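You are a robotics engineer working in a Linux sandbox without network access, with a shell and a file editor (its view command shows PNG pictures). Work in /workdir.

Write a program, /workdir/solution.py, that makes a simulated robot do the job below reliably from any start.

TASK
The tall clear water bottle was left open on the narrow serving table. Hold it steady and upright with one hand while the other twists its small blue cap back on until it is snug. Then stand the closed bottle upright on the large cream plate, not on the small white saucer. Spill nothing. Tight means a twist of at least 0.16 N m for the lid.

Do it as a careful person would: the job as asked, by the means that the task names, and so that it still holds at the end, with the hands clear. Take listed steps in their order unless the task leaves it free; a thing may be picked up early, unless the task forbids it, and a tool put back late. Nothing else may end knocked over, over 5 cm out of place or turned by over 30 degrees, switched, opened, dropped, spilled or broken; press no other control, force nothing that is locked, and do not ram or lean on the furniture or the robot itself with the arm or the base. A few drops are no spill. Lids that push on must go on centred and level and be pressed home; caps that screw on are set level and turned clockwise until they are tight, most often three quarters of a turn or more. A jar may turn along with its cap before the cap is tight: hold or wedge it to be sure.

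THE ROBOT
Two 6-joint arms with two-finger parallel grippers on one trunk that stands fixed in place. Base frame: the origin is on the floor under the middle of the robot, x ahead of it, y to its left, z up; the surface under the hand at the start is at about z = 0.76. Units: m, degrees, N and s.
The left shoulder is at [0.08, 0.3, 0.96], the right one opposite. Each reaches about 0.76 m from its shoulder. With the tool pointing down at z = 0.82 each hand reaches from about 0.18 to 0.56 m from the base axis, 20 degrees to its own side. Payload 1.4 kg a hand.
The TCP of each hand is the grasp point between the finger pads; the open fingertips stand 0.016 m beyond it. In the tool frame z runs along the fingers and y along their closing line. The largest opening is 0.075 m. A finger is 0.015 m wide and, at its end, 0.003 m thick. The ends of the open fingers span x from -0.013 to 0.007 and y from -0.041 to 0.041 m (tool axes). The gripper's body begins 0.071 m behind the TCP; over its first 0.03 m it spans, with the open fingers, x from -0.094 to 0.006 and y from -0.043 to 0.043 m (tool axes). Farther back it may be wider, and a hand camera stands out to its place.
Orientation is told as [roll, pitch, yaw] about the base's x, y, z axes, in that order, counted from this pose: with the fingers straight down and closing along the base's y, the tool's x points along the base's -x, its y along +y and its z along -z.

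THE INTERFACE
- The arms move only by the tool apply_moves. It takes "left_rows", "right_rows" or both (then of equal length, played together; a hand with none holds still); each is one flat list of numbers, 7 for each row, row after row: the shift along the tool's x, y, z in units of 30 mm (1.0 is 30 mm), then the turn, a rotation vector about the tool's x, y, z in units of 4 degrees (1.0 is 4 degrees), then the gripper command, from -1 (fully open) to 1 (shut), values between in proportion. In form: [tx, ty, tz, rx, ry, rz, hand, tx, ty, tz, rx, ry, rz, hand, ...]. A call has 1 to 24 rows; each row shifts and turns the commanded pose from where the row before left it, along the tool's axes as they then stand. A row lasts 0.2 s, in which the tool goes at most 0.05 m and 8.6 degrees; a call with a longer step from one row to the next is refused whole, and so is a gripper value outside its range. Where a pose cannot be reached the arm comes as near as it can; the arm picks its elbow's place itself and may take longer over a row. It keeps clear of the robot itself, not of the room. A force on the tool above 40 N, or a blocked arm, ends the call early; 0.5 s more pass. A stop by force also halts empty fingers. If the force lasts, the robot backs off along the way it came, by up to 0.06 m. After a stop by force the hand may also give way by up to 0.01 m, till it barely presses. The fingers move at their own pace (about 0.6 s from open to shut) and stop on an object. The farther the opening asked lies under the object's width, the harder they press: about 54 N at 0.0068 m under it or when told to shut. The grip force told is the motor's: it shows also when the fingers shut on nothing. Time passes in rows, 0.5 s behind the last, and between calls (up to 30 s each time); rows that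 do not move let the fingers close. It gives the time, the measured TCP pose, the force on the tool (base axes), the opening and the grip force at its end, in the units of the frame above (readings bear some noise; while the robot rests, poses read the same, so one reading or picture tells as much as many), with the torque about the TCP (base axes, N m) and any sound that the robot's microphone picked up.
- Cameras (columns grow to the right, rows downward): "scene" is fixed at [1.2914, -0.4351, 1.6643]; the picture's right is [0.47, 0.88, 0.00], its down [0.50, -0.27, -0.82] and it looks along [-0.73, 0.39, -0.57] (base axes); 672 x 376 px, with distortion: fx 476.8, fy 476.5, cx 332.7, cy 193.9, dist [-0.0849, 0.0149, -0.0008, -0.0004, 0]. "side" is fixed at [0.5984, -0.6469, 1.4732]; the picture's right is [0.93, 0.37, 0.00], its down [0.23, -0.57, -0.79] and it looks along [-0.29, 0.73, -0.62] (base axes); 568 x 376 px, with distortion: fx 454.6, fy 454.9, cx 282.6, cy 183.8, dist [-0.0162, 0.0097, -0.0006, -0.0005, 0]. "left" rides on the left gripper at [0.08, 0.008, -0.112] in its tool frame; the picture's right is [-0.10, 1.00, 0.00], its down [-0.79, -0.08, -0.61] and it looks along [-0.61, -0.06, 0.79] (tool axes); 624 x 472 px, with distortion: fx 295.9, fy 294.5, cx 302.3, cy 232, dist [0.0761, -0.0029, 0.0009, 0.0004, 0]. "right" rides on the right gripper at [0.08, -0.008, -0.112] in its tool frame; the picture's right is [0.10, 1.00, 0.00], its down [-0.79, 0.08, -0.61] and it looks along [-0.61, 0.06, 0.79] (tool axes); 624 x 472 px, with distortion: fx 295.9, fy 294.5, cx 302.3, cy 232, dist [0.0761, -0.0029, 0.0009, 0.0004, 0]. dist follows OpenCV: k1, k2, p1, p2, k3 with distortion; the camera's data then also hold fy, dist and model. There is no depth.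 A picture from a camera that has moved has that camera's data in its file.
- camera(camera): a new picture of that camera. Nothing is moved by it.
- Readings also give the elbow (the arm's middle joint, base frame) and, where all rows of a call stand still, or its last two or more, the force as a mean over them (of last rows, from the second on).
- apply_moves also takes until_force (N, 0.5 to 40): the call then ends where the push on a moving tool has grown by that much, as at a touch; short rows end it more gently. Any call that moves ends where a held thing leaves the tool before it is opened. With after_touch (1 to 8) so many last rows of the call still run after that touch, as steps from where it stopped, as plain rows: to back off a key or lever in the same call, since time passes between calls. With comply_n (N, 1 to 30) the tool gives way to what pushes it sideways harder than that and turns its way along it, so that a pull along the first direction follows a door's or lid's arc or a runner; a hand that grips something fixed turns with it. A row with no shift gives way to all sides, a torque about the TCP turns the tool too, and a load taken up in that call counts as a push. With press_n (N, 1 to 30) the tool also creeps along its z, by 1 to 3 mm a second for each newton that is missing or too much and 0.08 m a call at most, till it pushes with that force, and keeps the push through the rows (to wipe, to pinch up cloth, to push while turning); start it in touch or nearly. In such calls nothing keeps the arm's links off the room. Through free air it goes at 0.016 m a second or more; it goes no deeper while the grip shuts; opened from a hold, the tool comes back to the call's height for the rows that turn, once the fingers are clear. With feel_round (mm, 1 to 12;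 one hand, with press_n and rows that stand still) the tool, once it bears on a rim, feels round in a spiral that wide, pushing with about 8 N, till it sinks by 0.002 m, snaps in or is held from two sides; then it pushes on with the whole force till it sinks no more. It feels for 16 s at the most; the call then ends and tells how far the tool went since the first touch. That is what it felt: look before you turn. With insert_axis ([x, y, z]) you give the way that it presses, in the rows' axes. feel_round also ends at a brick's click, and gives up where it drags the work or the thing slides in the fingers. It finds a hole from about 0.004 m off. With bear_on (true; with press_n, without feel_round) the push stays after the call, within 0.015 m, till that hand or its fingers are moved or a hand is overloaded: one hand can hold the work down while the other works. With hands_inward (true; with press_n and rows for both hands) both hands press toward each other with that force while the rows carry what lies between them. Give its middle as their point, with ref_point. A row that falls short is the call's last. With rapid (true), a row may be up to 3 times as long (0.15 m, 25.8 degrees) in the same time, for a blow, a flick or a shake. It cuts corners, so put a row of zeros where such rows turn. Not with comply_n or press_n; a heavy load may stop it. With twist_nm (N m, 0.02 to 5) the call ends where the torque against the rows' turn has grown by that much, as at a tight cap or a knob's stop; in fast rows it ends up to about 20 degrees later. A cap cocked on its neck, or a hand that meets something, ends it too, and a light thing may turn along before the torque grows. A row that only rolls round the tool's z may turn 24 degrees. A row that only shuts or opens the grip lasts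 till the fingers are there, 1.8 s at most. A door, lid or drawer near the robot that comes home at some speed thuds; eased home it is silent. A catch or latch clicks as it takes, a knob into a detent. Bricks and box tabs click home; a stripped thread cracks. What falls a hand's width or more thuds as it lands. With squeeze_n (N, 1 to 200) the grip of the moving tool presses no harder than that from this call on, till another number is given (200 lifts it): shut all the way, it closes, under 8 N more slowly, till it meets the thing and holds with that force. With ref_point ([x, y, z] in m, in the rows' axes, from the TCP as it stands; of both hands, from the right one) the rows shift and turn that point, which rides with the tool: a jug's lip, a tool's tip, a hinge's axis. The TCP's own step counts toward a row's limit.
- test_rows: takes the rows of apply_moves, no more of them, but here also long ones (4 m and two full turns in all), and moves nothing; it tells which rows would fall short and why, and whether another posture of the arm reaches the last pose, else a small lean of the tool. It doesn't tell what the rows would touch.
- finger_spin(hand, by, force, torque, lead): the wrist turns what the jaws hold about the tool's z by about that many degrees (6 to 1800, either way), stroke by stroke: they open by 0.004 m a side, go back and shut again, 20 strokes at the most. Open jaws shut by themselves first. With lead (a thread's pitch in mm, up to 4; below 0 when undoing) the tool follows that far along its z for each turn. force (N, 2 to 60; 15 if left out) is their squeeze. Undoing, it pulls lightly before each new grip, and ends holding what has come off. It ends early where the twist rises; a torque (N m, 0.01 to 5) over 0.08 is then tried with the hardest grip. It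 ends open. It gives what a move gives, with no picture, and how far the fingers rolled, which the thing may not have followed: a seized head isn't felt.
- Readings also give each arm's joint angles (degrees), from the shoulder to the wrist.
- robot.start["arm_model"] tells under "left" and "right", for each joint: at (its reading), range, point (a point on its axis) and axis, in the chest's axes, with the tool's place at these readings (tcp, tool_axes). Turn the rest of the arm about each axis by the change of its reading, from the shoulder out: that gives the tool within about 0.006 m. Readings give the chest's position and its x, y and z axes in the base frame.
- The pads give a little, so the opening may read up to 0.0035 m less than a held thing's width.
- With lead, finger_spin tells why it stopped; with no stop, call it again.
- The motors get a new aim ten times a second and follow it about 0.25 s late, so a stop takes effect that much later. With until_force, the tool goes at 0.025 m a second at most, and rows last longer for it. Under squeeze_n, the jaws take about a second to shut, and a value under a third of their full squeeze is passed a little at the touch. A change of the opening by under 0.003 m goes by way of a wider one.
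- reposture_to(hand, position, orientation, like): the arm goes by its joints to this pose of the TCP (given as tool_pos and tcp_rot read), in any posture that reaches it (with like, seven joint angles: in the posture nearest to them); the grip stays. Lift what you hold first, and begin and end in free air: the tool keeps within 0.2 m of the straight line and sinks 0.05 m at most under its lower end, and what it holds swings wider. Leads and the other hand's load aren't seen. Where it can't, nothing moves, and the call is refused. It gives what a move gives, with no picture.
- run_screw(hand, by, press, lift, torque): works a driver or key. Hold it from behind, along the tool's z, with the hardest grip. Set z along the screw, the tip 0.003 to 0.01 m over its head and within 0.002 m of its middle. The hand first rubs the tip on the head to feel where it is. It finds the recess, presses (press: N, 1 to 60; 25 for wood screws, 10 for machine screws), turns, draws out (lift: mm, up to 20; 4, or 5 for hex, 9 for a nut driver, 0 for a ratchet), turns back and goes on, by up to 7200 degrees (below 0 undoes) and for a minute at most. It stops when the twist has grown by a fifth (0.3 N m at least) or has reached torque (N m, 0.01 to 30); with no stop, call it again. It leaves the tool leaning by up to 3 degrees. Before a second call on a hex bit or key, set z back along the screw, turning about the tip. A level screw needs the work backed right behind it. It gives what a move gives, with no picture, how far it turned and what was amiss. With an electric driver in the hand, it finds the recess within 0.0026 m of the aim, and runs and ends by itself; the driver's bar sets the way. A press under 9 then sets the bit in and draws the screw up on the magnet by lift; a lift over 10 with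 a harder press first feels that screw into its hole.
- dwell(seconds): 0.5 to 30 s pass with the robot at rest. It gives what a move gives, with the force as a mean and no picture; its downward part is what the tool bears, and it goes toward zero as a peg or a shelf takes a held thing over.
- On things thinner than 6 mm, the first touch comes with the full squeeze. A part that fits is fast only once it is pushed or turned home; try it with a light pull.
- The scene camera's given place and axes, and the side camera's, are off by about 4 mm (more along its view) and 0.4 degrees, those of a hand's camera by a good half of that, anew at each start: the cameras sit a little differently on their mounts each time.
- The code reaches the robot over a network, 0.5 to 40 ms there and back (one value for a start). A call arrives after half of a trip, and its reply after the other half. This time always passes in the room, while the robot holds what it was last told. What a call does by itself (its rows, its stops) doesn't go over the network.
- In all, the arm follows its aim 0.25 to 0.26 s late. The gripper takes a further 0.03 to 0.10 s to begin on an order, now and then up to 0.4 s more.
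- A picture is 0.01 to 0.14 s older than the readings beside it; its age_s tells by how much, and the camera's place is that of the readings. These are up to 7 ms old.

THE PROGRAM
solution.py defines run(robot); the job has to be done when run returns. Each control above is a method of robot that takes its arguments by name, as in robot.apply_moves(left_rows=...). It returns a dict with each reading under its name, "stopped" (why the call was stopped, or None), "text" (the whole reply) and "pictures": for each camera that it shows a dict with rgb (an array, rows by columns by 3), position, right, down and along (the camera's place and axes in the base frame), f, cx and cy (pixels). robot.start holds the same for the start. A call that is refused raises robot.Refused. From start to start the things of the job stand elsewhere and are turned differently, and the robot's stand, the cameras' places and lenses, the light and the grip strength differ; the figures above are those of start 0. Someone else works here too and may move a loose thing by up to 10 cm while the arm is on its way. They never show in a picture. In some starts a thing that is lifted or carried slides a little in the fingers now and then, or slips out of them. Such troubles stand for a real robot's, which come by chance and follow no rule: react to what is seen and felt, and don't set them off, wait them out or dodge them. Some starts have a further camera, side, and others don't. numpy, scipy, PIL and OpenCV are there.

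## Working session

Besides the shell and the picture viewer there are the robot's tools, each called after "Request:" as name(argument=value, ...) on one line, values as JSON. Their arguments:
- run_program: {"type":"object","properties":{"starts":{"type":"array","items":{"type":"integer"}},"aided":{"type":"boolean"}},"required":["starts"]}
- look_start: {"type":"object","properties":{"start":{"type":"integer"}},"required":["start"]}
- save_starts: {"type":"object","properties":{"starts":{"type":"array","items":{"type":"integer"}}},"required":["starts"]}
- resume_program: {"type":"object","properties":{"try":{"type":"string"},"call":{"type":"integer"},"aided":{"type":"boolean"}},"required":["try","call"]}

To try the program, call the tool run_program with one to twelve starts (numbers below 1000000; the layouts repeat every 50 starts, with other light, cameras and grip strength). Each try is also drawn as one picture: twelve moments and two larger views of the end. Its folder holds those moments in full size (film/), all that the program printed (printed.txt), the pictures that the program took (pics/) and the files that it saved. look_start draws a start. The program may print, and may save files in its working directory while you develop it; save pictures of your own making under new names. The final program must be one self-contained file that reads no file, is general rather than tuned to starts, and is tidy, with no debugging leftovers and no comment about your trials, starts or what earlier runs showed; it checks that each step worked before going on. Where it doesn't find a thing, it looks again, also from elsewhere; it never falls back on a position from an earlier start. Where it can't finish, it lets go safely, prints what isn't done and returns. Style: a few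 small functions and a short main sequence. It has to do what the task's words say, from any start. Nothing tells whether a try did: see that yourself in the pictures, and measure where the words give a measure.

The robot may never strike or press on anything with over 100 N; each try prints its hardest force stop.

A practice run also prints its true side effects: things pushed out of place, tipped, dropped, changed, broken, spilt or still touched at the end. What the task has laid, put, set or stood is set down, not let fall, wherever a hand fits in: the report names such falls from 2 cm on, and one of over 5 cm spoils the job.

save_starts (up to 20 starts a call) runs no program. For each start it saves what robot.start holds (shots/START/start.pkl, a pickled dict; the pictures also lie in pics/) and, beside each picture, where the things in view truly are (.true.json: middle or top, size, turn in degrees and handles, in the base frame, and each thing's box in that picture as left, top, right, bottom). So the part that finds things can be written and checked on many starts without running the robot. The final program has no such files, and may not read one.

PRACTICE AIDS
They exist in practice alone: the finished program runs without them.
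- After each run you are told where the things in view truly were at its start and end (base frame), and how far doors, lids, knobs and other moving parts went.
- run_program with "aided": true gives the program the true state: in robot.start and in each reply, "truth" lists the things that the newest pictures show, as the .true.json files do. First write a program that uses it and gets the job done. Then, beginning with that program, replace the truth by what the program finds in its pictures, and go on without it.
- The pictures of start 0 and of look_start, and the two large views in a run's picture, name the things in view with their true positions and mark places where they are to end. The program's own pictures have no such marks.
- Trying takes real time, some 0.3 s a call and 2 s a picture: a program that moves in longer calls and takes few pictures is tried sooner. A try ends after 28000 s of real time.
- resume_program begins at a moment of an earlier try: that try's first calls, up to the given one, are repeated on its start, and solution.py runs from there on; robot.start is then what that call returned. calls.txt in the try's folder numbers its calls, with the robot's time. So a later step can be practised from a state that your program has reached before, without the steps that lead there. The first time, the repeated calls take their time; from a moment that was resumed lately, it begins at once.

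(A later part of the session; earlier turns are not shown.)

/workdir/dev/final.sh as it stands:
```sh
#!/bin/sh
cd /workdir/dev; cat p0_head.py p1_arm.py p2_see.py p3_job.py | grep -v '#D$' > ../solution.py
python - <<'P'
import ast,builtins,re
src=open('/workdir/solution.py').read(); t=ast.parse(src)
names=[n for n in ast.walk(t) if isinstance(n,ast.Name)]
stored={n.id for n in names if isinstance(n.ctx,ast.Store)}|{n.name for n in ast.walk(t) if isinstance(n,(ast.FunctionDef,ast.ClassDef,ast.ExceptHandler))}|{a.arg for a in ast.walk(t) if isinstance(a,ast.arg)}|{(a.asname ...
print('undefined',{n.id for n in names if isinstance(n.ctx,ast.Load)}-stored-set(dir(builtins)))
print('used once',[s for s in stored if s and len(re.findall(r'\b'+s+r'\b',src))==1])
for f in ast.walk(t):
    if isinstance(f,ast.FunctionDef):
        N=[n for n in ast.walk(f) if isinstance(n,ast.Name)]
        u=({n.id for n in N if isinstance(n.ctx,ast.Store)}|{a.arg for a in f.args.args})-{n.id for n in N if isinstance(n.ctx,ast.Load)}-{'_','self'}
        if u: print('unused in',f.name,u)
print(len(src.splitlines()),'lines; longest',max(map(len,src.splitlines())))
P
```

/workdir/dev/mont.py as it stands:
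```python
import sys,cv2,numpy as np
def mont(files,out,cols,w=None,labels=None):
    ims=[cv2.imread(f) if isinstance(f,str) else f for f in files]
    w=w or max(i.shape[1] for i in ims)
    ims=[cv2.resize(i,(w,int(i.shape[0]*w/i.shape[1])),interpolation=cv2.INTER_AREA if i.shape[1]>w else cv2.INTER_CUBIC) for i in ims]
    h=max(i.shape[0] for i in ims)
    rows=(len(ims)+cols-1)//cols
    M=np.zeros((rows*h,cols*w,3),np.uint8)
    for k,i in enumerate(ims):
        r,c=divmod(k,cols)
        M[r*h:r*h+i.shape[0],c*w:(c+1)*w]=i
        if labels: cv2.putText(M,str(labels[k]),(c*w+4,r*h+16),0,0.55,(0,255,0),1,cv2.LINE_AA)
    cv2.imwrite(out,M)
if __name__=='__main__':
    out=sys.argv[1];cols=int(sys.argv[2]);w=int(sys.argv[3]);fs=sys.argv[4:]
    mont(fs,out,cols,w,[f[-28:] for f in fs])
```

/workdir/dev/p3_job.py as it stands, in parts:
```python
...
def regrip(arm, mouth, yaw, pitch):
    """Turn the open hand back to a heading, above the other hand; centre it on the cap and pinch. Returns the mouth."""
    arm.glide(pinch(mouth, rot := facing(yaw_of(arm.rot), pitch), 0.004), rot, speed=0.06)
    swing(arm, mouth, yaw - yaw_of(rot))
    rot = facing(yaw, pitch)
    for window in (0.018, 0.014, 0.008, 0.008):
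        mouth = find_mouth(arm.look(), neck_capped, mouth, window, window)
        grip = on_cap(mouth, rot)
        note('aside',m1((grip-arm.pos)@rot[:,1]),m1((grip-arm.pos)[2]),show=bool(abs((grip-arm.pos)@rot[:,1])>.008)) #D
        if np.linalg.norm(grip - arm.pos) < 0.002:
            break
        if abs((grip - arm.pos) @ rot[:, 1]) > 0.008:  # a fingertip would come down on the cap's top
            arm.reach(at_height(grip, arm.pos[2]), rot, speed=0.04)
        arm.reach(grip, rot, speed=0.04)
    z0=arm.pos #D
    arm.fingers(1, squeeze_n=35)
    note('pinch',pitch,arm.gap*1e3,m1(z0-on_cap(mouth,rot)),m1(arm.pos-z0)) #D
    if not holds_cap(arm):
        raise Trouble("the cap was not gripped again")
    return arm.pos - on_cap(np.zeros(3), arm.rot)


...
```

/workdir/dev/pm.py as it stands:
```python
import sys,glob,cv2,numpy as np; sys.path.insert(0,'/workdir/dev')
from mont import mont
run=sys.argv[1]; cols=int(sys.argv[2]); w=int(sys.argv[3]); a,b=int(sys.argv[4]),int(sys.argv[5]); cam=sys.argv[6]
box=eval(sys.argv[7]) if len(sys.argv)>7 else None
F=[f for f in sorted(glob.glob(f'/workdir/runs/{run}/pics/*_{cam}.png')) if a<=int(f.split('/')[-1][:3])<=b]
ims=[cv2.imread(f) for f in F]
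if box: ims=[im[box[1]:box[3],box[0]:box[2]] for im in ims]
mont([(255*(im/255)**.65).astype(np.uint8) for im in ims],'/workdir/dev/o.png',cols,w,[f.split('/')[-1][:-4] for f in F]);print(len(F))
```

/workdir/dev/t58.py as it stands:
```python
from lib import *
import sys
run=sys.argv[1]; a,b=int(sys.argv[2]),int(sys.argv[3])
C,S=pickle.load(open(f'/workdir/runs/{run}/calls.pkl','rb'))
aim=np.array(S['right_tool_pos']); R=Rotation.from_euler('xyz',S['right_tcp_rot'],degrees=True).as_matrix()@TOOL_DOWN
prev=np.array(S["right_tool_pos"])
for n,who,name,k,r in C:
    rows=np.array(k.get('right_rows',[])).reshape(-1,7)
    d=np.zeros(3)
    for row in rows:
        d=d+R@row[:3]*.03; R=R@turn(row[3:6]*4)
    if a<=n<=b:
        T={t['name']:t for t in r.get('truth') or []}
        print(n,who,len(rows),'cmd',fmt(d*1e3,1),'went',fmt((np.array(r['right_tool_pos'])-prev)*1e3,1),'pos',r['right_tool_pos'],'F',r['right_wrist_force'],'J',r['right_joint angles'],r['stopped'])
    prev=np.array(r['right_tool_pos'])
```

Request:
run_program(starts=[7023,7073,1101,424,7027,7003], aided=true)

```text
start 7023: the program ran to its end; ended at 256 s after 222 calls; force stops 0; side effects: none; picture: runs/089_start7023/film.png
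truly, at the start (base frame, m): water bottle middle [0.449, -0.122, 0.866], turned 168.0 degrees; side plate middle [0.491, 0.292, 0.77], turned 6.0 degrees; lid middle [0.541, -0.34, 0.766], turned -90.0 degrees; cloth napkin middle [0.823, -0.251, 0.768]
truly, at the end (base frame, m): water bottle middle [0.485, 0.29, 0.873], turned -145.0 degrees; side plate middle [0.491, 0.292, 0.77], turned 6.0 degrees; lid middle [0.485, 0.29, 0.976], turned 80.0 degrees
[106 p26] SEATED after 5 want [-1.0,0.0] B[449,-123,867]t0 C[449,-123,973]t0y-57
The cap is tight after 266 degrees, with 0.48 N m at the wrist.
Done: the closed bottle stands on the plate.

start 7073: the program ran to its end; ended at 248 s after 209 calls; force stops 0; side effects: none; picture: runs/089_start7073/film.png
truly, at the start (base frame, m): water bottle middle [0.449, -0.122, 0.866], turned 168.0 degrees; side plate middle [0.491, 0.292, 0.77], turned 6.0 degrees; lid middle [0.541, -0.34, 0.766], turned -90.0 degrees; cloth napkin middle [0.823, -0.251, 0.768]
truly, at the end (base frame, m): water bottle middle [0.483, 0.29, 0.873], turned -138.0 degrees; side plate middle [0.491, 0.292, 0.77], turned 6.0 degrees; lid middle [0.483, 0.29, 0.976], turned 92.0 degrees
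[110 p26] SEATED after 5 want [-0.2,0.8] B[450,-122,867]t0 C[450,-122,973]t0y-55
[117 p28] aside 8.5 -15.8
The cap is tight after 265 degrees, with 0.43 N m at the wrist.
Done: the closed bottle stands on the plate.

start 1101: the program ran to its end; ended at 268 s after 224 calls; force stops 0; side effects: none; picture: runs/089_start1101/film.png
truly, at the start (base frame, m): water bottle middle [0.442, -0.275, 0.866], turned 6.0 degrees; side plate middle [0.414, 0.141, 0.77], turned 5.0 degrees; lid middle [0.438, -0.34, 0.766], turned -90.0 degrees
truly, at the end (base frame, m): water bottle middle [0.415, 0.144, 0.873], turned 66.0 degrees; side plate middle [0.414, 0.141, 0.77], turned 5.0 degrees; lid middle [0.415, 0.144, 0.976], turned 89.0 degrees
[105 p28] SEATED after 4 want [0.2,0.0] B[409,-185,867]t1 C[409,-184,973]t1y-60
The cap is tight after 275 degrees, with 0.51 N m at the wrist.
Done: the closed bottle stands on the plate.

start 424: the program ran to its end; ended at 373 s after 375 calls; force stops 0; side effects: none; picture: runs/089_start424/film.png
truly, at the start (base frame, m): water bottle middle [0.575, 0.04, 0.866], turned 93.0 degrees; side plate middle [0.364, 0.363, 0.77], turned 55.0 degrees; cloth napkin middle [0.724, 0.369, 0.768]; lid middle [0.669, -0.061, 0.766], turned -45.0 degrees; paper tissue middle [0.498, 0.655, 0.763]
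truly, at the end (base frame, m): water bottle middle [0.371, 0.363, 0.873], turned 172.0 degrees; side plate middle [0.364, 0.363, 0.77], turned 55.0 degrees; lid middle [0.371, 0.363, 0.976], turned 145.0 degrees
[117 p29] SEATED after 5 want [1.2,-0.8] B[526,77,867]t1 C[527,76,973]t1y-23
The cap is tight after 283 degrees, with 0.45 N m at the wrist.
Done: the closed bottle stands on the plate.

start 7027: the program ran to its end; ended at 364 s after 291 calls; force stops 0; side effects: none; picture: runs/089_start7027/film.png
truly, at the start (base frame, m): water bottle middle [0.468, -0.13, 0.866], turned -60.0 degrees; side plate middle [0.545, 0.249, 0.77], turned -1.0 degrees; lid middle [0.55, -0.34, 0.766], turned -90.0 degrees; cloth napkin middle [0.823, -0.251, 0.768]
truly, at the end (base frame, m): water bottle middle [0.536, 0.248, 0.873], turned -21.0 degrees; side plate middle [0.545, 0.249, 0.77], turned -1.0 degrees; lid middle [0.536, 0.248, 0.976], turned 67.0 degrees
Trouble: the cap did not go onto the neck
[134 p32] put back B[469,-131,867]t0 C[553,-341,767]t1y-89
[199 p45] SEATED after 5 want [0.8,-0.5] B[470,-131,867]t1 C[469,-129,973]t1y-63
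The cap is tight after 274 degrees, with 0.54 N m at the wrist.
Done: the closed bottle stands on the plate.

start 7003: the program ran to its end; ended at 266 s after 220 calls; force stops 0; side effects: none; picture: runs/089_start7003/film.png
truly, at the start (base frame, m): water bottle middle [0.526, -0.334, 0.866], turned -32.0 degrees; side plate middle [0.442, 0.163, 0.77], turned 81.0 degrees; lid middle [0.48, -0.46, 0.766], turned -90.0 degrees
truly, at the end (base frame, m): water bottle middle [0.456, 0.171, 0.873], turned 78.0 degrees; side plate middle [0.442, 0.163, 0.77], turned 82.0 degrees; lid middle [0.456, 0.171, 0.976], turned 101.0 degrees
[126 p34] SEATED after 1 want [0.8,0.0] B[447,-153,867]t1 C[446,-151,973]t1y-52
The cap is tight after 274 degrees, with 0.53 N m at the wrist.
Done: the closed bottle stands on the plate.
```

```bash
cd /workdir/dev; grep -h aside ../runs/089_start7023/notes.txt | tr '\n' ';'; echo; grep -h aside ../runs/089_start7073/notes.txt | tr '\n' ';'; echo;  timeout 100 python t58.py 089_start7073 113 135 | cut -c1-200; timeout 100 python t58.py 089_start7023 108 165 | grep -A2 swing | cut -c1-200; sed -n 1,200p ../runs/089_start7027/notes.txt | grep -v "watch\|carry" | cut -c1-200 | sed -n 10,70p
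```

```text
[113 p28] aside 6.4 -17.2;[117 p29] aside 0.9 -0.7;[124 p30] aside 3.6 -14.4;[129 p31] aside 0.4 -2.3;[134 p32] aside 0.1 -0.7;[139 p33] aside -1.5 4.5;[150 p34] aside -0.8 -12.0;[155 p35] aside -0.3 2.7;[160 p36] aside -1.5 1.3;[164 p37] aside -1.0 0.8;
[117 p28] aside 8.5 -15.8;[124 p29] aside 0.4 -3.6;[128 p30] aside 1.0 -0.6;[135 p31] aside 5.5 -16.3;[140 p32] aside 0.4 1.9;[147 p33] aside 6.1 -10.8;[152 p34] aside -1.0 -2.4;[155 p35] aside 0.2 0.1;
113 stroke 1 cmd [-1.7,1.8,5.9] went [-0.1,0.1,0.7] pos [0.4433, -0.114, 0.9931] F [-5.4, -3.4, -3.9] J [27.3, 21.8, 0.0, 76.2, 59.2, 100.2, 25.2] None
114 stroke 1 cmd [0.0,0.0,0.0] went [0.0,0.0,0.0] pos [0.4433, -0.114, 0.9931] F [-3.4, -2.3, -2.8] J [27.3, 21.8, 0.0, 76.2, 59.2, 100.2, 25.2] None
115 regrip 3 cmd [8.9,-3.5,8.0] went [9.2,-1.5,8.3] pos [0.4525, -0.1155, 1.0014] F [-10.0, -3.7, -6.2] J [24.8, 39.1, 0.0, 45.9, 83.5, 95.2, 24.1] None
116 swing 11 cmd [0.9,-3.9,-1.9] went [10.3,-2.8,-1.2] pos [0.4628, -0.1183, 1.0002] F [-5.3, -1.9, -2.5] J [25.0, 39.2, 0.0, 46.1, 83.6, 81.7, -43.6] None
118 regrip 1 cmd [-1.0,2.5,-0.1] went [-0.4,1.5,0.0] pos [0.4624, -0.1168, 1.0002] F [-2.7, -2.1, -0.9] J [25.2, 39.2, 0.0, 46.0, 83.6, 81.7, -43.5] None
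119 regrip 1 cmd [-8.4,-1.9,-1.9] went [-8.7,-2.4,-2.8] pos [0.4537, -0.1192, 0.9974] F [2.2, 0.5, 1.5] J [25.5, 38.2, 0.0, 48.3, 83.8, 81.9, -43.5] None
120 regrip 1 cmd [-1.6,-0.0,0.1] went [-3.0,0.3,-4.2] pos [0.4507, -0.1189, 0.9932] F [4.9, 1.1, 1.6] J [25.7, 38.2, 0.0, 49.2, 83.9, 81.9, -43.5] None
121 regrip 1 cmd [0.7,-0.3,3.3] went [0.2,1.0,3.1] pos [0.4509, -0.1179, 0.9963] F [5.4, 2.4, 1.5] J [25.7, 38.0, 0.0, 48.9, 83.9, 81.7, -43.5] None
122 regrip 4 cmd [10.7,2.7,-15.4] went [2.1,0.2,-6.2] pos [0.453, -0.1177, 0.9901] F [-9.4, -4.5, -3.8] J [25.7, 38.5, 0.0, 49.6, 83.1, 81.7, -43.5] None
123 regrip 1 cmd [0.5,-0.7,-4.6] went [1.5,-1.0,-5.9] pos [0.4545, -0.1187, 0.9842] F [3.2, 2.4, 2.1] J [25.5, 38.7, 0.0, 50.6, 82.1, 81.7, -43.5] None
125 regrip 1 cmd [0.5,2.0,0.8] went [0.1,1.3,-1.3] pos [0.4546, -0.1174, 0.9829] F [1.1, -0.2, -0.4] J [25.6, 38.7, 0.0, 50.9, 81.7, 81.7, -43.5] None
126 regrip 1 cmd [0.0,0.1,-1.8] went [-0.5,0.1,-4.4] pos [0.4541, -0.1173, 0.9785] F [5.1, 2.3, 1.8] J [25.6, 38.7, 0.0, 51.8, 81.1, 81.7, -43.5] None
127 regrip 1 cmd [0.4,0.1,1.7] went [0.6,-0.1,3.0] pos [0.4547, -0.1174, 0.9815] F [-4.5, -2.2, -2.5] J [25.6, 38.7, 0.0, 51.2, 81.5, 81.7, -43.5] None
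129 regrip 1 cmd [-0.0,-0.0,-0.0] went [-2.6,0.3,0.9] pos [0.4521, -0.1171, 0.9824] F [-2.7, -2.0, 0.1] J [25.6, 38.6, 0.0, 51.0, 82.1, 81.2, -43.3] None
130 swing 14 cmd [-5.1,1.6,-2.0] went [1.2,6.1,-0.3] pos [0.4533, -0.111, 0.9821] F [4.5, 2.5, 2.5] J [24.5, 37.3, 0.0, 53.5, 79.3, 97.3, 43.9] None
131 stroke 1 cmd [3.4,4.4,3.6] went [0.1,0.2,0.0] pos [0.4534, -0.1108, 0.9821] F [-2.7, -1.3, 0.0] J [24.4, 37.3, 0.0, 53.4, 79.3, 97.1, 43.8] None
132 stroke 1 cmd [-0.0,-0.0,-0.0] went [0.9,0.4,2.1] pos [0.4543, -0.1104, 0.9842] F [-4.9, -2.3, -1.8] J [24.5, 37.7, 0.0, 52.3, 80.0, 97.3, 43.8] None
133 regrip 2 cmd [-3.7,-1.6,13.5] went [3.1,0.2,15.5] pos [0.4574, -0.1102, 0.9997] F [-9.7, -5.7, -6.7] J [24.7, 39.2, 0.0, 46.1, 83.9, 98.1, 43.8] None
134 swing 14 cmd [2.5,-4.8,-0.1] went [3.2,-3.4,-0.6] pos [0.4606, -0.1136, 0.9991] F [-9.3, -4.0, -6.0] J [25.7, 39.4, 0.0, 46.0, 83.6, 81.7, -43.2] None
108 swing 4 cmd [-0.5,4.2,-2.0] went [-1.1,6.2,-1.0] pos [0.4423, -0.1142, 0.9902] F [-7.3, -5.3, -2.4] J [27.1, 21.4, 0.0, 77.3, 58.3, 99.5, 25.6] None
109 stroke 1 cmd [-1.0,4.4,7.6] went [0.6,0.9,0.6] pos [0.4429, -0.1133, 0.9908] F [-5.0, -3.4, -3.9] J [27.1, 21.8, 0.0, 76.6, 58.8, 99.4, 25.8] None
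110 stroke 1 cmd [-0.0,-0.0,-0.0] went [0.1,-0.1,0.2] pos [0.443, -0.1134, 0.991] F [-2.6, -2.4, -2.7] J [27.1, 21.8, 0.0, 76.6, 58.8, 99.3, 25.8] None
--
112 swing 11 cmd [1.8,-3.6,-0.8] went [10.5,-2.3,-2.4] pos [0.4595, -0.1194, 1.0001] F [-7.9, -4.1, -5.2] J [25.3, 38.8, 0.0, 46.8, 83.7, 82.1, -43.4] None
114 regrip 4 cmd [1.5,4.1,-16.1] went [-5.5,-0.7,-18.7] pos [0.454, -0.1201, 0.9814] F [7.3, 3.2, 2.5] J [25.5, 38.7, 0.0, 51.2, 81.9, 82.1, -43.3] None
115 regrip 1 cmd [-1.0,0.8,1.2] went [-0.7,1.5,0.0] pos [0.4533, -0.1186, 0.9814] F [3.8, 1.7, 0.7] J [25.5, 38.7, 0.0, 51.2, 81.9, 81.5, -43.5] None
--
119 swing 15 cmd [-3.6,2.9,-2.0] went [-1.0,11.2,-0.4] pos [0.4487, -0.1076, 0.9816] F [-12.2, -6.3, -1.3] J [25.1, 37.5, 0.0, 53.1, 81.0, 98.1, 49.1] None
120 stroke 1 cmd [1.0,8.0,-1.8] went [1.4,0.0,0.2] pos [0.4501, -0.1076, 0.9818] F [2.8, 1.3, 0.8] J [24.9, 37.9, 0.0, 52.4, 81.3, 97.9, 49.0] None
121 stroke 1 cmd [-0.0,-0.0,-0.0] went [-1.4,0.3,1.0] pos [0.4487, -0.1073, 0.9828] F [-4.0, -2.0, -2.2] J [25.1, 38.0, 0.0, 52.1, 81.7, 98.1, 49.0] None
--
123 swing 15 cmd [2.4,-5.0,-0.0] went [5.6,-6.7,1.6] pos [0.4556, -0.1173, 0.9996] F [-9.1, -3.8, -5.4] J [25.6, 38.3, 0.0, 47.6, 83.7, 82.0, -42.7] None
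125 regrip 2 cmd [2.0,1.7,-10.2] went [-2.9,-0.6,-9.8] pos [0.4527, -0.1179, 0.9898] F [7.0, 2.3, 4.0] J [25.8, 38.5, 0.0, 49.6, 83.0, 82.1, -43.1] None
126 regrip 1 cmd [-0.8,0.5,-3.7] went [-0.9,0.7,-7.9] pos [0.4518, -0.1172, 0.9819] F [9.8, 4.6, 3.9] J [25.9, 38.6, 0.0, 51.3, 81.9, 82.1, -43.1] None
--
145 swing 15 cmd [-6.7,5.2,-2.0] went [-1.5,8.3,-0.9] pos [0.4485, -0.109, 0.9753] F [3.5, 0.0, 0.4] J [25.1, 36.7, 0.0, 56.0, 78.9, 98.7, 49.6] None
146 stroke 1 cmd [3.1,5.4,-1.7] went [0.6,0.9,-0.5] pos [0.4491, -0.1081, 0.9748] F [-10.9, -7.0, 0.0] J [25.2, 37.0, 0.0, 55.6, 79.0, 98.7, 49.7] None
147 stroke 1 cmd [-0.0,-0.0,-0.0] went [0.3,0.2,0.3] pos [0.4494, -0.1079, 0.9751] F [-0.7, -1.0, -0.6] J [25.2, 37.0, 0.0, 55.5, 79.0, 98.6, 49.7] None
--
149 swing 15 cmd [2.0,-4.9,-0.0] went [2.1,-7.1,0.4] pos [0.4507, -0.1168, 0.9944] F [4.4, 1.2, 1.5] J [26.0, 38.1, 0.0, 49.1, 83.6, 82.1, -42.5] None
151 regrip 2 cmd [2.2,2.0,-7.4] went [1.5,0.9,-5.5] pos [0.4522, -0.1159, 0.9889] F [2.4, 0.7, 1.6] J [26.1, 38.3, 0.0, 50.2, 82.4, 82.1, -42.6] None
152 regrip 1 cmd [-0.1,0.5,-5.2] went [-0.6,-0.1,-11.5] pos [0.4516, -0.116, 0.9774] F [5.4, 1.1, 3.2] J [26.1, 38.4, 0.0, 52.7, 80.7, 82.1, -42.6] None
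[47 p14] cap 0.96 [3,-1,-5] [0.500,-1.100] 66 B[469,-130,867]t0 C[550,-340,766]t0y-90
[52 p15] cap 0.96 [2,-0,-2] [0.600,-3.400] 66 B[469,-130,867]t0 C[550,-340,766]t0y-90
[55 p16] cap 0.95 [0,-1,-1] [0.400,-4.400] 66 B[469,-130,867]t0 C[550,-340,766]t0y-90
[61 p16] cap low [-0,0,-1] B[469,-130,867]t0 C[550,-340,766]t0y-90
[62 p16] cap grip 66 30.3 0.7 -1.9 -0.2 B[469,-130,866]t0 C[554,-338,767]t1y-89
[66 p17] neck 0.84 [-9.2,3.2,0.0] [2,-1,-5] B[469,-130,867]t0 C[482,-130,1014]t1y-63
[67 p18] in hand 0.76 [6.2,0.7,-0.3] B[469,-130,867]t0 C[482,-130,1014]t1y-63
[71 p19] in hand 0.79 [6.5,1.0,-0.8] B[469,-130,867]t0 C[463,-125,1010]t2y-63
[71 p19] neck_open 0.84 [0.2,-2.8,-0.1]
[75 p20] in hand 0.78 [6.1,0.9,0.5] B[469,-130,867]t0 C[463,-127,997]t1y-62
[75 p20] neck_open 0.84 [0.5,-2.2,-0.1]
[83 p21] rest 0.79 off [-1.6,0.1] true [-1.1,2.6] moved [-1.1,-0.4,0.1] B[469,-130,867]t0 C[467,-128,979]t2y-63
[87 p22] rest 0.81 off [-0.0,1.0] true [0.2,3.2] moved [-0.1,-0.3,0.5] B[469,-130,867]t0 C[468,-127,979]t2y-62
[91 p23] rest 0.81 off [1.5,-0.4] true [1.7,1.5] moved [0.4,0.1,-0.1] B[469,-130,867]t0 C[470,-128,980]t2y-62
[95 p24] rest 0.78 off [-0.0,-0.1] true [0.8,1.8] moved [-0.4,-0.2,0.4] B[469,-130,867]t0 C[469,-128,979]t2y-62
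[99 p25] rest 0.8 off [1.7,0.4] true [2.1,2.4] moved [0.2,0.1,-0.4] B[469,-130,867]t0 C[470,-127,980]t2y-62
[103 p26] rest 0.81 off [2.2,-0.5] true [2.6,1.1] moved [0.1,0.2,-0.0] B[469,-130,867]t0 C[471,-128,980]t2y-62
[107 p27] rest 0.8 off [0.1,-0.3] true [0.8,1.8] moved [-0.7,-0.8,1.2] B[469,-130,867]t0 C[469,-128,979]t2y-62
[111 p28] rest 0.82 off [3.1,0.1] true [3.4,2.9] moved [0.1,0.4,-0.2] B[469,-131,867]t0 C[471,-127,980]t2y-62
[116 p29] rest 0.79 off [0.2,-1.0] true [1.7,1.5] moved [0.6,0.3,-0.7] B[469,-131,867]t0 C[470,-129,979]t2y-62
[120 p30] rest 0.81 off [2.3,0.6] true [2.4,3.3] moved [-0.2,0.0,-0.1] B[469,-131,867]t0 C[470,-127,980]t2y-62
[123 p31] rest 0.79 off [-1.1,1.6] true [-0.3,4.5] moved [-0.9,-0.7,1.0] B[469,-131,867]t0 C[467,-127,979]t2y-62
[128 p32] rest 0.8 off [3.8,0.9] true [4.7,3.5] moved [0.5,0.4,-0.4] B[469,-131,866]t0 C[472,-126,980]t2y-62
[128 p32] TROUBLE the cap did not go onto the neck B[469,-131,866]t0 C[472,-126,980]t2y-62
[134 p32] put back B[469,-131,867]t0 C[553,-341,767]t1y-89
[141 p33] cap 0.96 [2,1,9] [1.600,-2.400] 66 B[469,-131,866]t0 C[554,-338,766]t0y-90
[142 p33] cap hover 66
[143 p34] cap 0.96 [3,-1,-5] [0.800,-2.500] 66 B[469,-131,866]t0 C[554,-338,766]t0y-90
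[146 p35] cap 0.96 [1,-1,-1] [0.800,-3.100] 66 B[470,-131,866]t0 C[554,-338,766]t0y-90
[151 p36] cap 0.95 [0,-1,-1] [1.100,-5.600] 66 B[470,-131,866]t0 C[554,-338,766]t0y-90
[156 p36] cap low [2,-1,-1] B[469,-131,866]t0 C[554,-338,766]t0y-90
[157 p36] cap grip 66 30.9 2.6 -4.0 -0.1 B[469,-131,866]t0 C[555,-337,767]t1y-90
[161 p37] neck 0.83 [-8.6,1.8,-0.0] [2,-1,-2] B[470,-131,866]t0 C[480,-130,1018]t2y-63
[162 p38] in hand 0.74 [3.1,-0.6,1.3] B[470,-131,866]t0 C[480,-130,1018]t2y-63
[167 p39] in hand 0.76 [3.1,-0.4,1.4] B[470,-131,866]t0 C[466,-127,1011]t2y-63
[167 p39] neck_open 0.84 [-1.0,-1.2,-0.2]
[171 p40] in hand 0.73 [2.7,-0.2,2.1] B[470,-131,866]t0 C[465,-127,997]t2y-63
[171 p40] neck_open 0.86 [1.5,-2.7,-0.9]
[178 p41] rest 0.78 off [0.5,2.0] true [-0.3,4.5] moved [-1.0,-1.3,0.3] B[470,-131,866]t0 C[468,-127,979]t2y-63
[183 p42] rest 0.78 off [-0.1,0.3] true [-0.2,2.2] moved [0.7,0.6,-0.2] B[470,-131,866]t0 C[469,-129,979]t2y-63
[187 p43] rest 0.8 off [2.6,-0.0] true [2.1,2.4] moved [-1.2,-0.3,0.8] B[470,-131,866]t0 C[471,-128,980]t2y-63
[191 p44] rest 0.78 off [0.3,0.3] true [-0.2,2.2] moved [1.6,0.7,-1.4] B[470,-131,866]t0 C[469,-129,979]t2y-63
[195 p45] rest 0.8 off [2.3,-0.2] true [2.1,2.4] moved [-0.7,-0.2,0.9] B[470,-131,866]t0 C[471,-128,980]t2y-63
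[199 p45] SEATED after 5 want [0.8,-0.5] B[470,-131,867]t1 C[469,-129,973]t1y-63
[200 p46] neck_capped 0.73 [2.1,2.4,-2.1]
[200 p46] ranges 78 [68.000,-27.000] -47.44
[201 p46] stroke False 23.59 [0.08] 30.9 B[469,-131,867]t1 C[469,-130,973]t1y-87
[206 p47] neck_capped 0.89 [-4.9,-5.1,4.2]
[206 p47] aside 4.4 -13.4
[210 p48] neck_capped 0.89 [1.6,-1.0,-0.3]
[210 p48] aside -2.0 0.4
[215 p49] neck_capped 0.9 [0.3,-1.7,-0.2]
[215 p49] aside -1.0 -0.8
[216 p49] pinch 78 30.5 [-0.4,1.5,0.8] [0.1,-0.2,-0.4]
[217 p49] stroke False 93.95 [0.16] 30.5 B[468,-133,867]t1 C[467,-133,972]t1y179
[222 p50] neck_capped 0.9 [-1.0,0.4,0.0]
[222 p50] aside 1.5 -17.8
[226 p51] neck_capped 0.91 [0.3,-0.1,-1.1]
[226 p51] aside -0.7 -0.9
[227 p51] pinch 78 31.0 [-0.5,0.7,0.9] [0.5,0.9,0.2]
[228 p51] stroke False 94.32 [0.16] 31.0 B[468,-133,867]t1 C[466,-132,971]t1y85
```

```bash
cd /workdir/dev; sed -i 's/if abs((grip - arm.pos) @ rot\[:, 1\]) > 0.008:/if abs((grip - arm.pos) @ rot[:, 1]) > 0.007:/' p3_job.py; ./final.sh; cp ../solution.py final_v4.py; diff final_v3.py final_v4.py
```

```text
undefined set()
used once []
1054 lines; longest 131
562c562
<     if score > 0.55 and seen > slid + 0.008:
---
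>     if score > 0.58 and seen > slid + 0.008:
834c834,835
<         if np.linalg.norm(on_cap(mouth, rot) - arm.pos) < 0.002:
---
>         grip = on_cap(mouth, rot)
>         if np.linalg.norm(grip - arm.pos) < 0.002:
836c837,839
<         arm.reach(on_cap(mouth, rot), rot, speed=0.04)
---
>         if abs((grip - arm.pos) @ rot[:, 1]) > 0.007:  # a fingertip would come down on the cap's top
>             arm.reach(at_height(grip, arm.pos[2]), rot, speed=0.04)
>         arm.reach(grip, rot, speed=0.04)
```

Request:
run_program(starts=[8048,8049,8000,8001,8002,8003,8004,8005,8006,8007,8008,8009])

```text
start 8048: the program ran to its end; ended at 282 s after 231 calls; force stops 0; side effects: none; picture: runs/090_start8048/film.png
truly, at the start (base frame, m): water bottle middle [0.529, -0.364, 0.866], turned -20.0 degrees; side plate middle [0.547, 0.19, 0.77], turned -74.0 degrees; lid middle [0.53, -0.56, 0.766], turned -90.0 degrees
truly, at the end (base frame, m): water bottle middle [0.556, 0.184, 0.873], turned 36.0 degrees; side plate middle [0.547, 0.19, 0.77], turned -73.0 degrees; lid middle [0.556, 0.184, 0.976], turned 79.0 degrees
The cap is tight after 275 degrees, with 0.42 N m at the wrist.
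Done: the closed bottle stands on the plate.

start 8049: the program ran to its end; ended at 470 s after 408 calls; force stops 0; side effects: none; picture: runs/090_start8049/film.png
truly, at the start (base frame, m): water bottle middle [0.524, -0.267, 0.866], turned -38.0 degrees; side plate middle [0.569, 0.377, 0.77], turned -44.0 degrees; lid middle [0.63, -0.229, 0.766], turned -90.0 degrees
truly, at the end (base frame, m): water bottle middle [0.588, 0.371, 0.873], turned 26.0 degrees; side plate middle [0.569, 0.377, 0.77], turned -44.0 degrees; lid middle [0.588, 0.371, 0.976], turned 65.0 degrees
Trouble: the bottle slipped in the hand
Trouble: the right hand did not get to its place
The cap is tight after 265 degrees, with 0.43 N m at the wrist.
Done: the closed bottle stands on the plate.

start 8000: the program ran to its end; ended at 304 s after 263 calls; force stops 0; side effects: none; picture: runs/090_start8000/film.png
truly, at the start (base frame, m): water bottle middle [0.449, -0.039, 0.866], turned -11.0 degrees; side plate middle [0.448, 0.275, 0.77], turned -150.0 degrees; lid middle [0.48, -0.221, 0.766], turned -90.0 degrees; cloth napkin middle [0.823, -0.251, 0.768]
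truly, at the end (base frame, m): water bottle middle [0.446, 0.277, 0.873], turned 61.0 degrees; side plate middle [0.448, 0.275, 0.77], turned -150.0 degrees; lid middle [0.446, 0.277, 0.976], turned 96.0 degrees
The cap is tight after 271 degrees, with 0.52 N m at the wrist.
Trouble: the bottle slipped in the hand
Trouble: the bottle slipped in the hand
Done: the closed bottle stands on the plate.

start 8001: the program ran to its end; ended at 278 s after 228 calls; force stops 0; side effects: none; picture: runs/090_start8001/film.png
truly, at the start (base frame, m): water bottle middle [0.442, -0.275, 0.866], turned 6.0 degrees; side plate middle [0.414, 0.141, 0.77], turned 5.0 degrees; lid middle [0.438, -0.34, 0.766], turned -90.0 degrees
truly, at the end (base frame, m): water bottle middle [0.423, 0.148, 0.873], turned 81.0 degrees; side plate middle [0.414, 0.141, 0.77], turned 5.0 degrees; lid middle [0.423, 0.148, 0.976], turned 94.0 degrees
Trouble: the bottle slipped in the hand
The cap is tight after 273 degrees, with 0.42 N m at the wrist.
Done: the closed bottle stands on the plate.

start 8002: the program ran to its end; ended at 318 s after 267 calls; force stops 0; side effects: none; picture: runs/090_start8002/film.png
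truly, at the start (base frame, m): water bottle middle [0.504, -0.282, 0.866], turned 118.0 degrees; side plate middle [0.582, 0.335, 0.77], turned 47.0 degrees; lid middle [0.63, -0.293, 0.766], turned -90.0 degrees
truly, at the end (base frame, m): water bottle middle [0.587, 0.329, 0.873], turned 168.0 degrees; side plate middle [0.582, 0.335, 0.77], turned 47.0 degrees; lid middle [0.587, 0.329, 0.976], turned 49.0 degrees
The cap is tight after 281 degrees, with 0.55 N m at the wrist.
Done: the closed bottle stands on the plate.

start 8003: the program ran to its end; ended at 331 s after 282 calls; force stops 0; side effects: none; picture: runs/090_start8003/film.png
truly, at the start (base frame, m): water bottle middle [0.526, -0.334, 0.866], turned -32.0 degrees; side plate middle [0.442, 0.163, 0.77], turned 81.0 degrees; lid middle [0.48, -0.46, 0.766], turned -90.0 degrees
truly, at the end (base frame, m): water bottle middle [0.453, 0.165, 0.873], turned 58.0 degrees; side plate middle [0.442, 0.163, 0.77], turned 82.0 degrees; lid middle [0.453, 0.165, 0.976], turned 91.0 degrees
The cap is tight after 275 degrees, with 0.54 N m at the wrist.
Done: the closed bottle stands on the plate.

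start 8004: the program ran to its end; ended at 366 s after 320 calls; force stops 0; side effects: none; picture: runs/090_start8004/film.png
truly, at the start (base frame, m): water bottle middle [0.545, -0.158, 0.866], turned -19.0 degrees; side plate middle [0.447, 0.268, 0.77], turned -80.0 degrees; lid middle [0.53, -0.246, 0.766], turned -90.0 degrees
truly, at the end (base frame, m): water bottle middle [0.449, 0.268, 0.873], turned 43.0 degrees; side plate middle [0.447, 0.268, 0.77], turned -80.0 degrees; lid middle [0.449, 0.268, 0.976], turned 64.0 degrees
Trouble: the bottle has slid down in the hand
Trouble: the bottle slipped in the hand
The cap is tight after 290 degrees, with 0.47 N m at the wrist.
Done: the closed bottle stands on the plate.

start 8005: the program ran to its end; ended at 249 s after 206 calls; force stops 0; side effects: none; picture: runs/090_start8005/film.png
truly, at the start (base frame, m): water bottle middle [0.349, -0.174, 0.866], turned -25.0 degrees; side plate middle [0.471, 0.247, 0.77], turned -7.0 degrees; lid middle [0.409, -0.29, 0.766], turned -90.0 degrees
truly, at the end (base frame, m): water bottle middle [0.483, 0.248, 0.873], turned 46.0 degrees; side plate middle [0.471, 0.247, 0.77], turned -7.0 degrees; lid middle [0.483, 0.248, 0.976], turned 89.0 degrees
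The cap is tight after 268 degrees, with 0.57 N m at the wrist.
Done: the closed bottle stands on the plate.

start 8006: the program ran to its end; ended at 258 s after 226 calls; force stops 0; side effects: none; picture: runs/090_start8006/film.png
truly, at the start (base frame, m): water bottle middle [0.504, -0.232, 0.866], turned -104.0 degrees; side plate middle [0.603, 0.249, 0.77], turned 142.0 degrees; lid middle [0.63, -0.267, 0.766], turned -90.0 degrees
truly, at the end (base frame, m): water bottle middle [0.601, 0.252, 0.873], turned -58.0 degrees; side plate middle [0.603, 0.249, 0.77], turned 142.0 degrees; lid middle [0.601, 0.252, 0.976], turned 56.0 degrees
The cap is tight after 271 degrees, with 0.57 N m at the wrist.
Done: the closed bottle stands on the plate.

start 8007: the program ran to its end; ended at 230 s after 186 calls; force stops 0; side effects: none; picture: runs/090_start8007/film.png
truly, at the start (base frame, m): water bottle middle [0.351, -0.138, 0.866], turned -115.0 degrees; side plate middle [0.511, 0.396, 0.77], turned 1.0 degrees; lid middle [0.48, -0.284, 0.766], turned -90.0 degrees; cloth napkin middle [0.823, -0.251, 0.768]
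truly, at the end (base frame, m): water bottle middle [0.515, 0.385, 0.873], turned -45.0 degrees; side plate middle [0.511, 0.396, 0.77], turned 1.0 degrees; lid middle [0.515, 0.385, 0.976], turned 97.0 degrees
The cap is tight after 283 degrees, with 0.49 N m at the wrist.
Done: the closed bottle stands on the plate.

start 8008: the program ran to its end; ended at 278 s after 244 calls; force stops 0; side effects: none; picture: runs/090_start8008/film.png
truly, at the start (base frame, m): water bottle middle [0.487, -0.011, 0.866], turned 119.0 degrees; side plate middle [0.412, 0.409, 0.77], turned -75.0 degrees; lid middle [0.48, -0.195, 0.766], turned -90.0 degrees; cloth napkin middle [0.823, -0.251, 0.768]
truly, at the end (base frame, m): water bottle middle [0.415, 0.407, 0.873], turned -148.0 degrees; side plate middle [0.412, 0.409, 0.77], turned -75.0 degrees; lid middle [0.415, 0.407, 0.976], turned 116.0 degrees
The cap is tight after 273 degrees, with 0.45 N m at the wrist.
Done: the closed bottle stands on the plate.

start 8009: the program ran to its end; ended at 221 s after 193 calls; force stops 0; side effects: none; picture: runs/090_start8009/film.png
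truly, at the start (base frame, m): water bottle middle [0.435, -0.035, 0.866], turned -164.0 degrees; side plate middle [0.533, 0.281, 0.77], turned 113.0 degrees; lid middle [0.53, -0.243, 0.766], turned -90.0 degrees
truly, at the end (base frame, m): water bottle middle [0.549, 0.277, 0.873], turned -124.0 degrees; side plate middle [0.533, 0.281, 0.77], turned 113.0 degrees; lid middle [0.549, 0.277, 0.976], turned 68.0 degrees
The cap is tight after 274 degrees, with 0.65 N m at the wrist.
Done: the closed bottle stands on the plate.
```

Request:
run_program(starts=[8013,8023,8024,8027,8028,8038,8046,8044,8026,8021,8012,8032])

```text
start 8013: the program ran to its end; ended at 401 s after 311 calls; force stops 0; side effects: none; picture: runs/091_start8013/film.png
truly, at the start (base frame, m): water bottle middle [0.29, 0.161, 0.866], turned 62.0 degrees; side plate middle [0.041, 0.595, 0.77], turned -178.0 degrees; lid middle [0.52, 0.088, 0.766], turned -45.0 degrees; cloth napkin middle [0.724, 0.369, 0.768]; paper tissue middle [0.498, 0.655, 0.763]
truly, at the end (base frame, m): water bottle middle [0.04, 0.583, 0.873], turned -129.0 degrees; side plate middle [0.041, 0.595, 0.77], turned -178.0 degrees; lid middle [0.04, 0.583, 0.976], turned -103.0 degrees
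Trouble: the bottle has slid down in the hand
The cap is tight after 272 degrees, with 0.52 N m at the wrist.
Done: the closed bottle stands on the plate.

start 8023: the program ran to its end; ended at 256 s after 209 calls; force stops 0; side effects: none; picture: runs/091_start8023/film.png
truly, at the start (base frame, m): water bottle middle [0.449, -0.122, 0.866], turned 168.0 degrees; side plate middle [0.491, 0.292, 0.77], turned 6.0 degrees; lid middle [0.541, -0.34, 0.766], turned -90.0 degrees; cloth napkin middle [0.823, -0.251, 0.768]
truly, at the end (base frame, m): water bottle middle [0.47, 0.278, 0.873], turned -129.0 degrees; side plate middle [0.491, 0.292, 0.77], turned 6.0 degrees; lid middle [0.47, 0.278, 0.976], turned 93.0 degrees
The cap is tight after 267 degrees, with 0.43 N m at the wrist.
Done: the closed bottle stands on the plate.

start 8024: the program ran to its end; ended at 843 s after 689 calls; force stops 0; side effects: none; picture: runs/091_start8024/film.png
truly, at the start (base frame, m): water bottle middle [0.575, 0.04, 0.866], turned 93.0 degrees; side plate middle [0.364, 0.363, 0.77], turned 55.0 degrees; cloth napkin middle [0.724, 0.369, 0.768]; lid middle [0.669, -0.061, 0.766], turned -45.0 degrees; paper tissue middle [0.498, 0.655, 0.763]
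truly, at the end (base frame, m): water bottle middle [0.494, 0.105, 0.866], turned 98.0 degrees; side plate middle [0.364, 0.363, 0.77], turned 55.0 degrees; lid middle [0.494, 0.105, 0.97], turned 81.0 degrees
Trouble: the cap was not gripped again
Trouble: the cap was not gripped again
Trouble: the cap was not gripped again
Trouble: the cap was not gripped again
Trouble: the cap was not gripped again
Trouble: the cap was not gripped again
Trouble: the cap was not gripped again
Trouble: the cap was not gripped again
Trouble: the cap was not gripped again
Trouble: the cap was not gripped again
Trouble: the cap was not gripped again
Trouble: the cap was not gripped again
Trouble: the cap was not gripped again
Trouble: the cap was not gripped again
Trouble: the cap was not gripped again
Trouble: the cap was not gripped again
Not done: standing the bottle on the plate, and tightening its cap.

start 8027: the program ran to its end; ended at 244 s after 189 calls; force stops 0; side effects: none; picture: runs/091_start8027/film.png
truly, at the start (base frame, m): water bottle middle [0.468, -0.13, 0.866], turned -60.0 degrees; side plate middle [0.545, 0.249, 0.77], turned -1.0 degrees; lid middle [0.55, -0.34, 0.766], turned -90.0 degrees; cloth napkin middle [0.823, -0.251, 0.768]
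truly, at the end (base frame, m): water bottle middle [0.533, 0.263, 0.873], turned -19.0 degrees; side plate middle [0.545, 0.249, 0.77], turned -1.0 degrees; lid middle [0.533, 0.263, 0.976], turned 67.0 degrees
The cap is tight after 273 degrees, with 0.52 N m at the wrist.
Done: the closed bottle stands on the plate.

start 8028: the program ran to its end; ended at 331 s after 245 calls; force stops 0; side effects: none; picture: runs/091_start8028/film.png
truly, at the start (base frame, m): water bottle middle [0.543, -0.504, 0.866], turned 117.0 degrees; side plate middle [0.457, 0.17, 0.77], turned -24.0 degrees; lid middle [0.48, -0.587, 0.766], turned -90.0 degrees
truly, at the end (base frame, m): water bottle middle [0.447, 0.161, 0.873], turned -143.0 degrees; side plate middle [0.457, 0.17, 0.77], turned -24.0 degrees; lid middle [0.447, 0.161, 0.976], turned 103.0 degrees
The cap is tight after 275 degrees, with 0.44 N m at the wrist.
Trouble: the bottle slipped in the hand
Done: the closed bottle stands on the plate.

start 8038: the program ran to its end; ended at 218 s after 166 calls; force stops 0; side effects: none; picture: runs/091_start8038/film.png
truly, at the start (base frame, m): water bottle middle [0.433, -0.15, 0.866], turned -57.0 degrees; side plate middle [0.436, 0.168, 0.77], turned 101.0 degrees; lid middle [0.43, -0.364, 0.766], turned -90.0 degrees; cloth napkin middle [0.773, -0.201, 0.768]
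truly, at the end (base frame, m): water bottle middle [0.463, 0.162, 0.873], turned 1.0 degrees; side plate middle [0.436, 0.168, 0.77], turned 101.0 degrees; lid middle [0.463, 0.162, 0.976], turned 73.0 degrees
The cap is tight after 291 degrees, with 0.54 N m at the wrist.
Done: the closed bottle stands on the plate.

start 8046: the program ran to its end; ended at 277 s after 224 calls; force stops 0; side effects: none; picture: runs/091_start8046/film.png
truly, at the start (base frame, m): water bottle middle [0.467, 0.014, 0.866], turned -110.0 degrees; side plate middle [0.124, 0.58, 0.77], turned -2.0 degrees; lid middle [0.617, 0.062, 0.766], turned -45.0 degrees; cloth napkin middle [0.759, 0.405, 0.768]; paper tissue middle [0.533, 0.69, 0.763]
truly, at the end (base frame, m): water bottle middle [0.142, 0.58, 0.873], turned 45.0 degrees; side plate middle [0.124, 0.58, 0.77], turned -2.0 degrees; lid middle [0.142, 0.58, 0.976], turned -119.0 degrees
The cap is tight after 268 degrees, with 0.52 N m at the wrist.
Done: the closed bottle stands on the plate.

start 8044: the program ran to its end; ended at 304 s after 227 calls; force stops 0; side effects: none; picture: runs/091_start8044/film.png
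truly, at the start (base frame, m): water bottle middle [0.345, -0.586, 0.866], turned -7.0 degrees; side plate middle [0.395, 0.091, 0.77], turned -115.0 degrees; lid middle [0.43, -0.539, 0.766], turned -90.0 degrees
truly, at the end (base frame, m): water bottle middle [0.391, 0.084, 0.873], turned 91.0 degrees; side plate middle [0.395, 0.091, 0.77], turned -115.0 degrees; lid middle [0.391, 0.084, 0.976], turned 73.0 degrees
The cap is tight after 270 degrees, with 0.50 N m at the wrist.
Done: the closed bottle stands on the plate.

start 8026: the program ran to its end; ended at 334 s after 259 calls; force stops 0; side effects: none; picture: runs/091_start8026/film.png
truly, at the start (base frame, m): water bottle middle [0.37, -0.515, 0.866], turned -73.0 degrees; side plate middle [0.495, 0.108, 0.77], turned 55.0 degrees; lid middle [0.48, -0.567, 0.766], turned -90.0 degrees
truly, at the end (base frame, m): water bottle middle [0.483, 0.103, 0.873], turned 18.0 degrees; side plate middle [0.495, 0.108, 0.77], turned 55.0 degrees; lid middle [0.483, 0.103, 0.976], turned 85.0 degrees
The cap is tight after 270 degrees, with 0.55 N m at the wrist.
Trouble: the bottle slipped in the hand
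Done: the closed bottle stands on the plate.

start 8021: the program ran to its end; ended at 289 s after 254 calls; force stops 0; side effects: none; picture: runs/091_start8021/film.png
truly, at the start (base frame, m): water bottle middle [0.505, -0.244, 0.866], turned -79.0 degrees; side plate middle [0.669, 0.359, 0.77], turned 48.0 degrees; lid middle [0.63, -0.28, 0.766], turned -90.0 degrees
truly, at the end (base frame, m): water bottle middle [0.659, 0.356, 0.873], turned -23.0 degrees; side plate middle [0.669, 0.359, 0.77], turned 48.0 degrees; lid middle [0.659, 0.356, 0.976], turned 65.0 degrees
The cap is tight after 269 degrees, with 0.50 N m at the wrist.
Done: the closed bottle stands on the plate.

start 8012: the program ran to its end; ended at 303 s after 241 calls; force stops 0; side effects: none; picture: runs/091_start8012/film.png
truly, at the start (base frame, m): water bottle middle [0.46, -0.382, 0.866], turned 78.0 degrees; side plate middle [0.538, 0.247, 0.77], turned 93.0 degrees; lid middle [0.48, -0.466, 0.766], turned -90.0 degrees
truly, at the end (base frame, m): water bottle middle [0.559, 0.23, 0.873], turned 130.0 degrees; side plate middle [0.538, 0.247, 0.77], turned 93.0 degrees; lid middle [0.559, 0.23, 0.976], turned 76.0 degrees
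The cap is tight after 275 degrees, with 0.62 N m at the wrist.
Done: the closed bottle stands on the plate.

start 8032: the program ran to its end; ended at 584 s after 459 calls; force stops 0; side effects: none; picture: runs/091_start8032/film.png
truly, at the start (base frame, m): water bottle middle [0.406, -0.194, 0.866], turned 73.0 degrees; side plate middle [0.403, 0.287, 0.77], turned 99.0 degrees; lid middle [0.446, -0.34, 0.766], turned -90.0 degrees; cloth napkin middle [0.823, -0.251, 0.768]
truly, at the end (base frame, m): water bottle middle [0.397, 0.269, 0.873], turned 171.0 degrees; side plate middle [0.403, 0.287, 0.77], turned 99.0 degrees; lid middle [0.397, 0.269, 0.976], turned 122.0 degrees
The cap is tight after 280 degrees, with 0.54 N m at the wrist.
Trouble: not everything was found on the table
Trouble: not everything was found on the table
Trouble: not everything was found on the table
Trouble: not everything was found on the table
Trouble: not everything was found on the table
Trouble: not everything was found on the table
Trouble: not everything was found on the table
Trouble: not everything was found on the table
Trouble: not everything was found on the table
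Trouble: not everything was found on the table
Trouble: not everything was found on the table
Trouble: not everything was found on the table
Trouble: not everything was found on the table
Trouble: not everything was found on the table
Trouble: not everything was found on the table
Trouble: not everything was found on the table
Not done: standing the bottle on the plate.
```

View /workdir/runs/090_start8049/film.png

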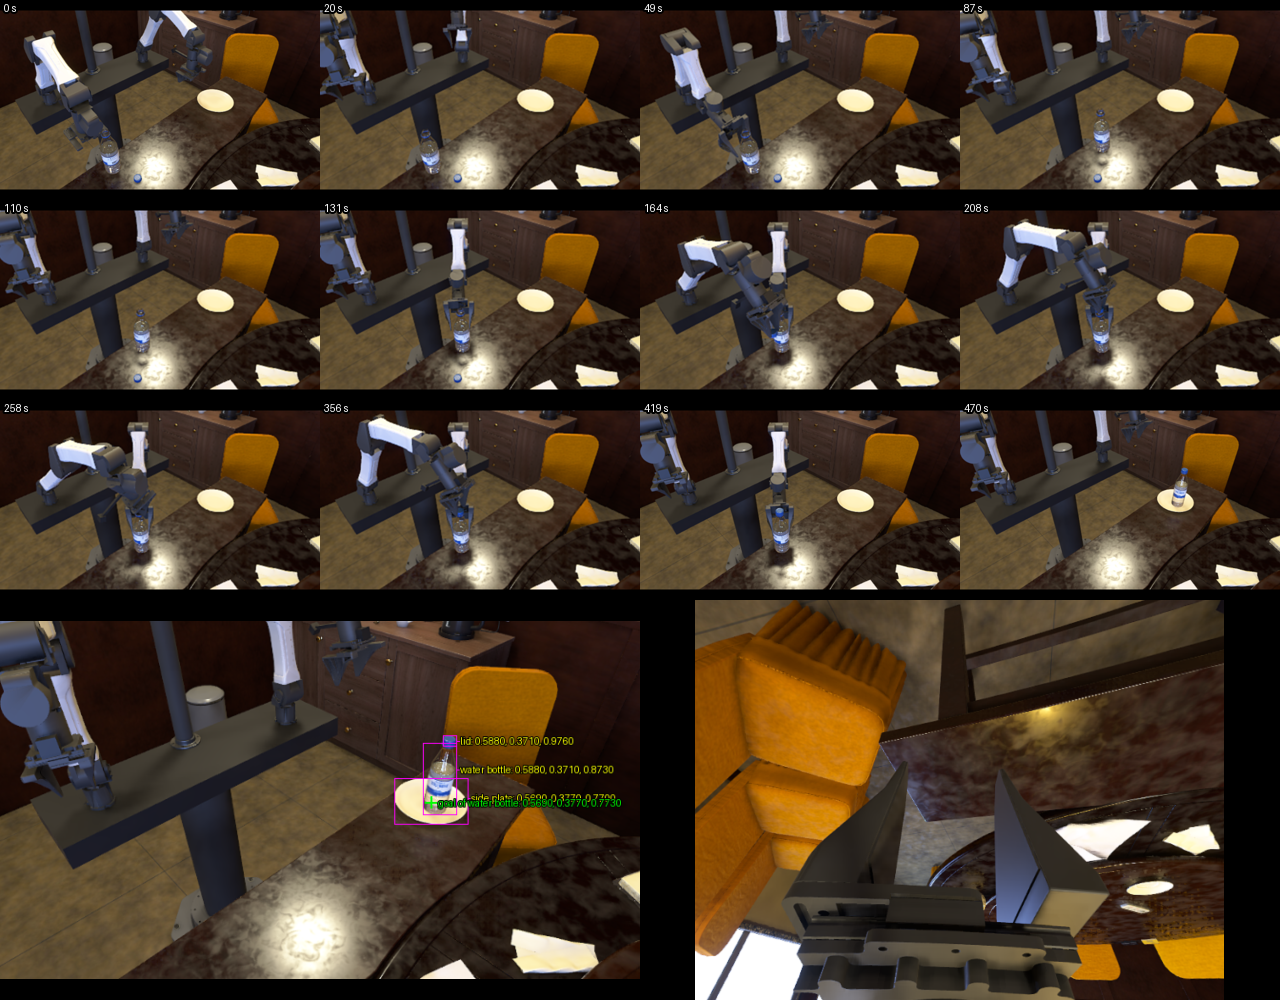

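```bash
cd /workdir/dev; timeout 100 python pm.py 090_start8049 8 200 130 360 right
```

```text
33
```

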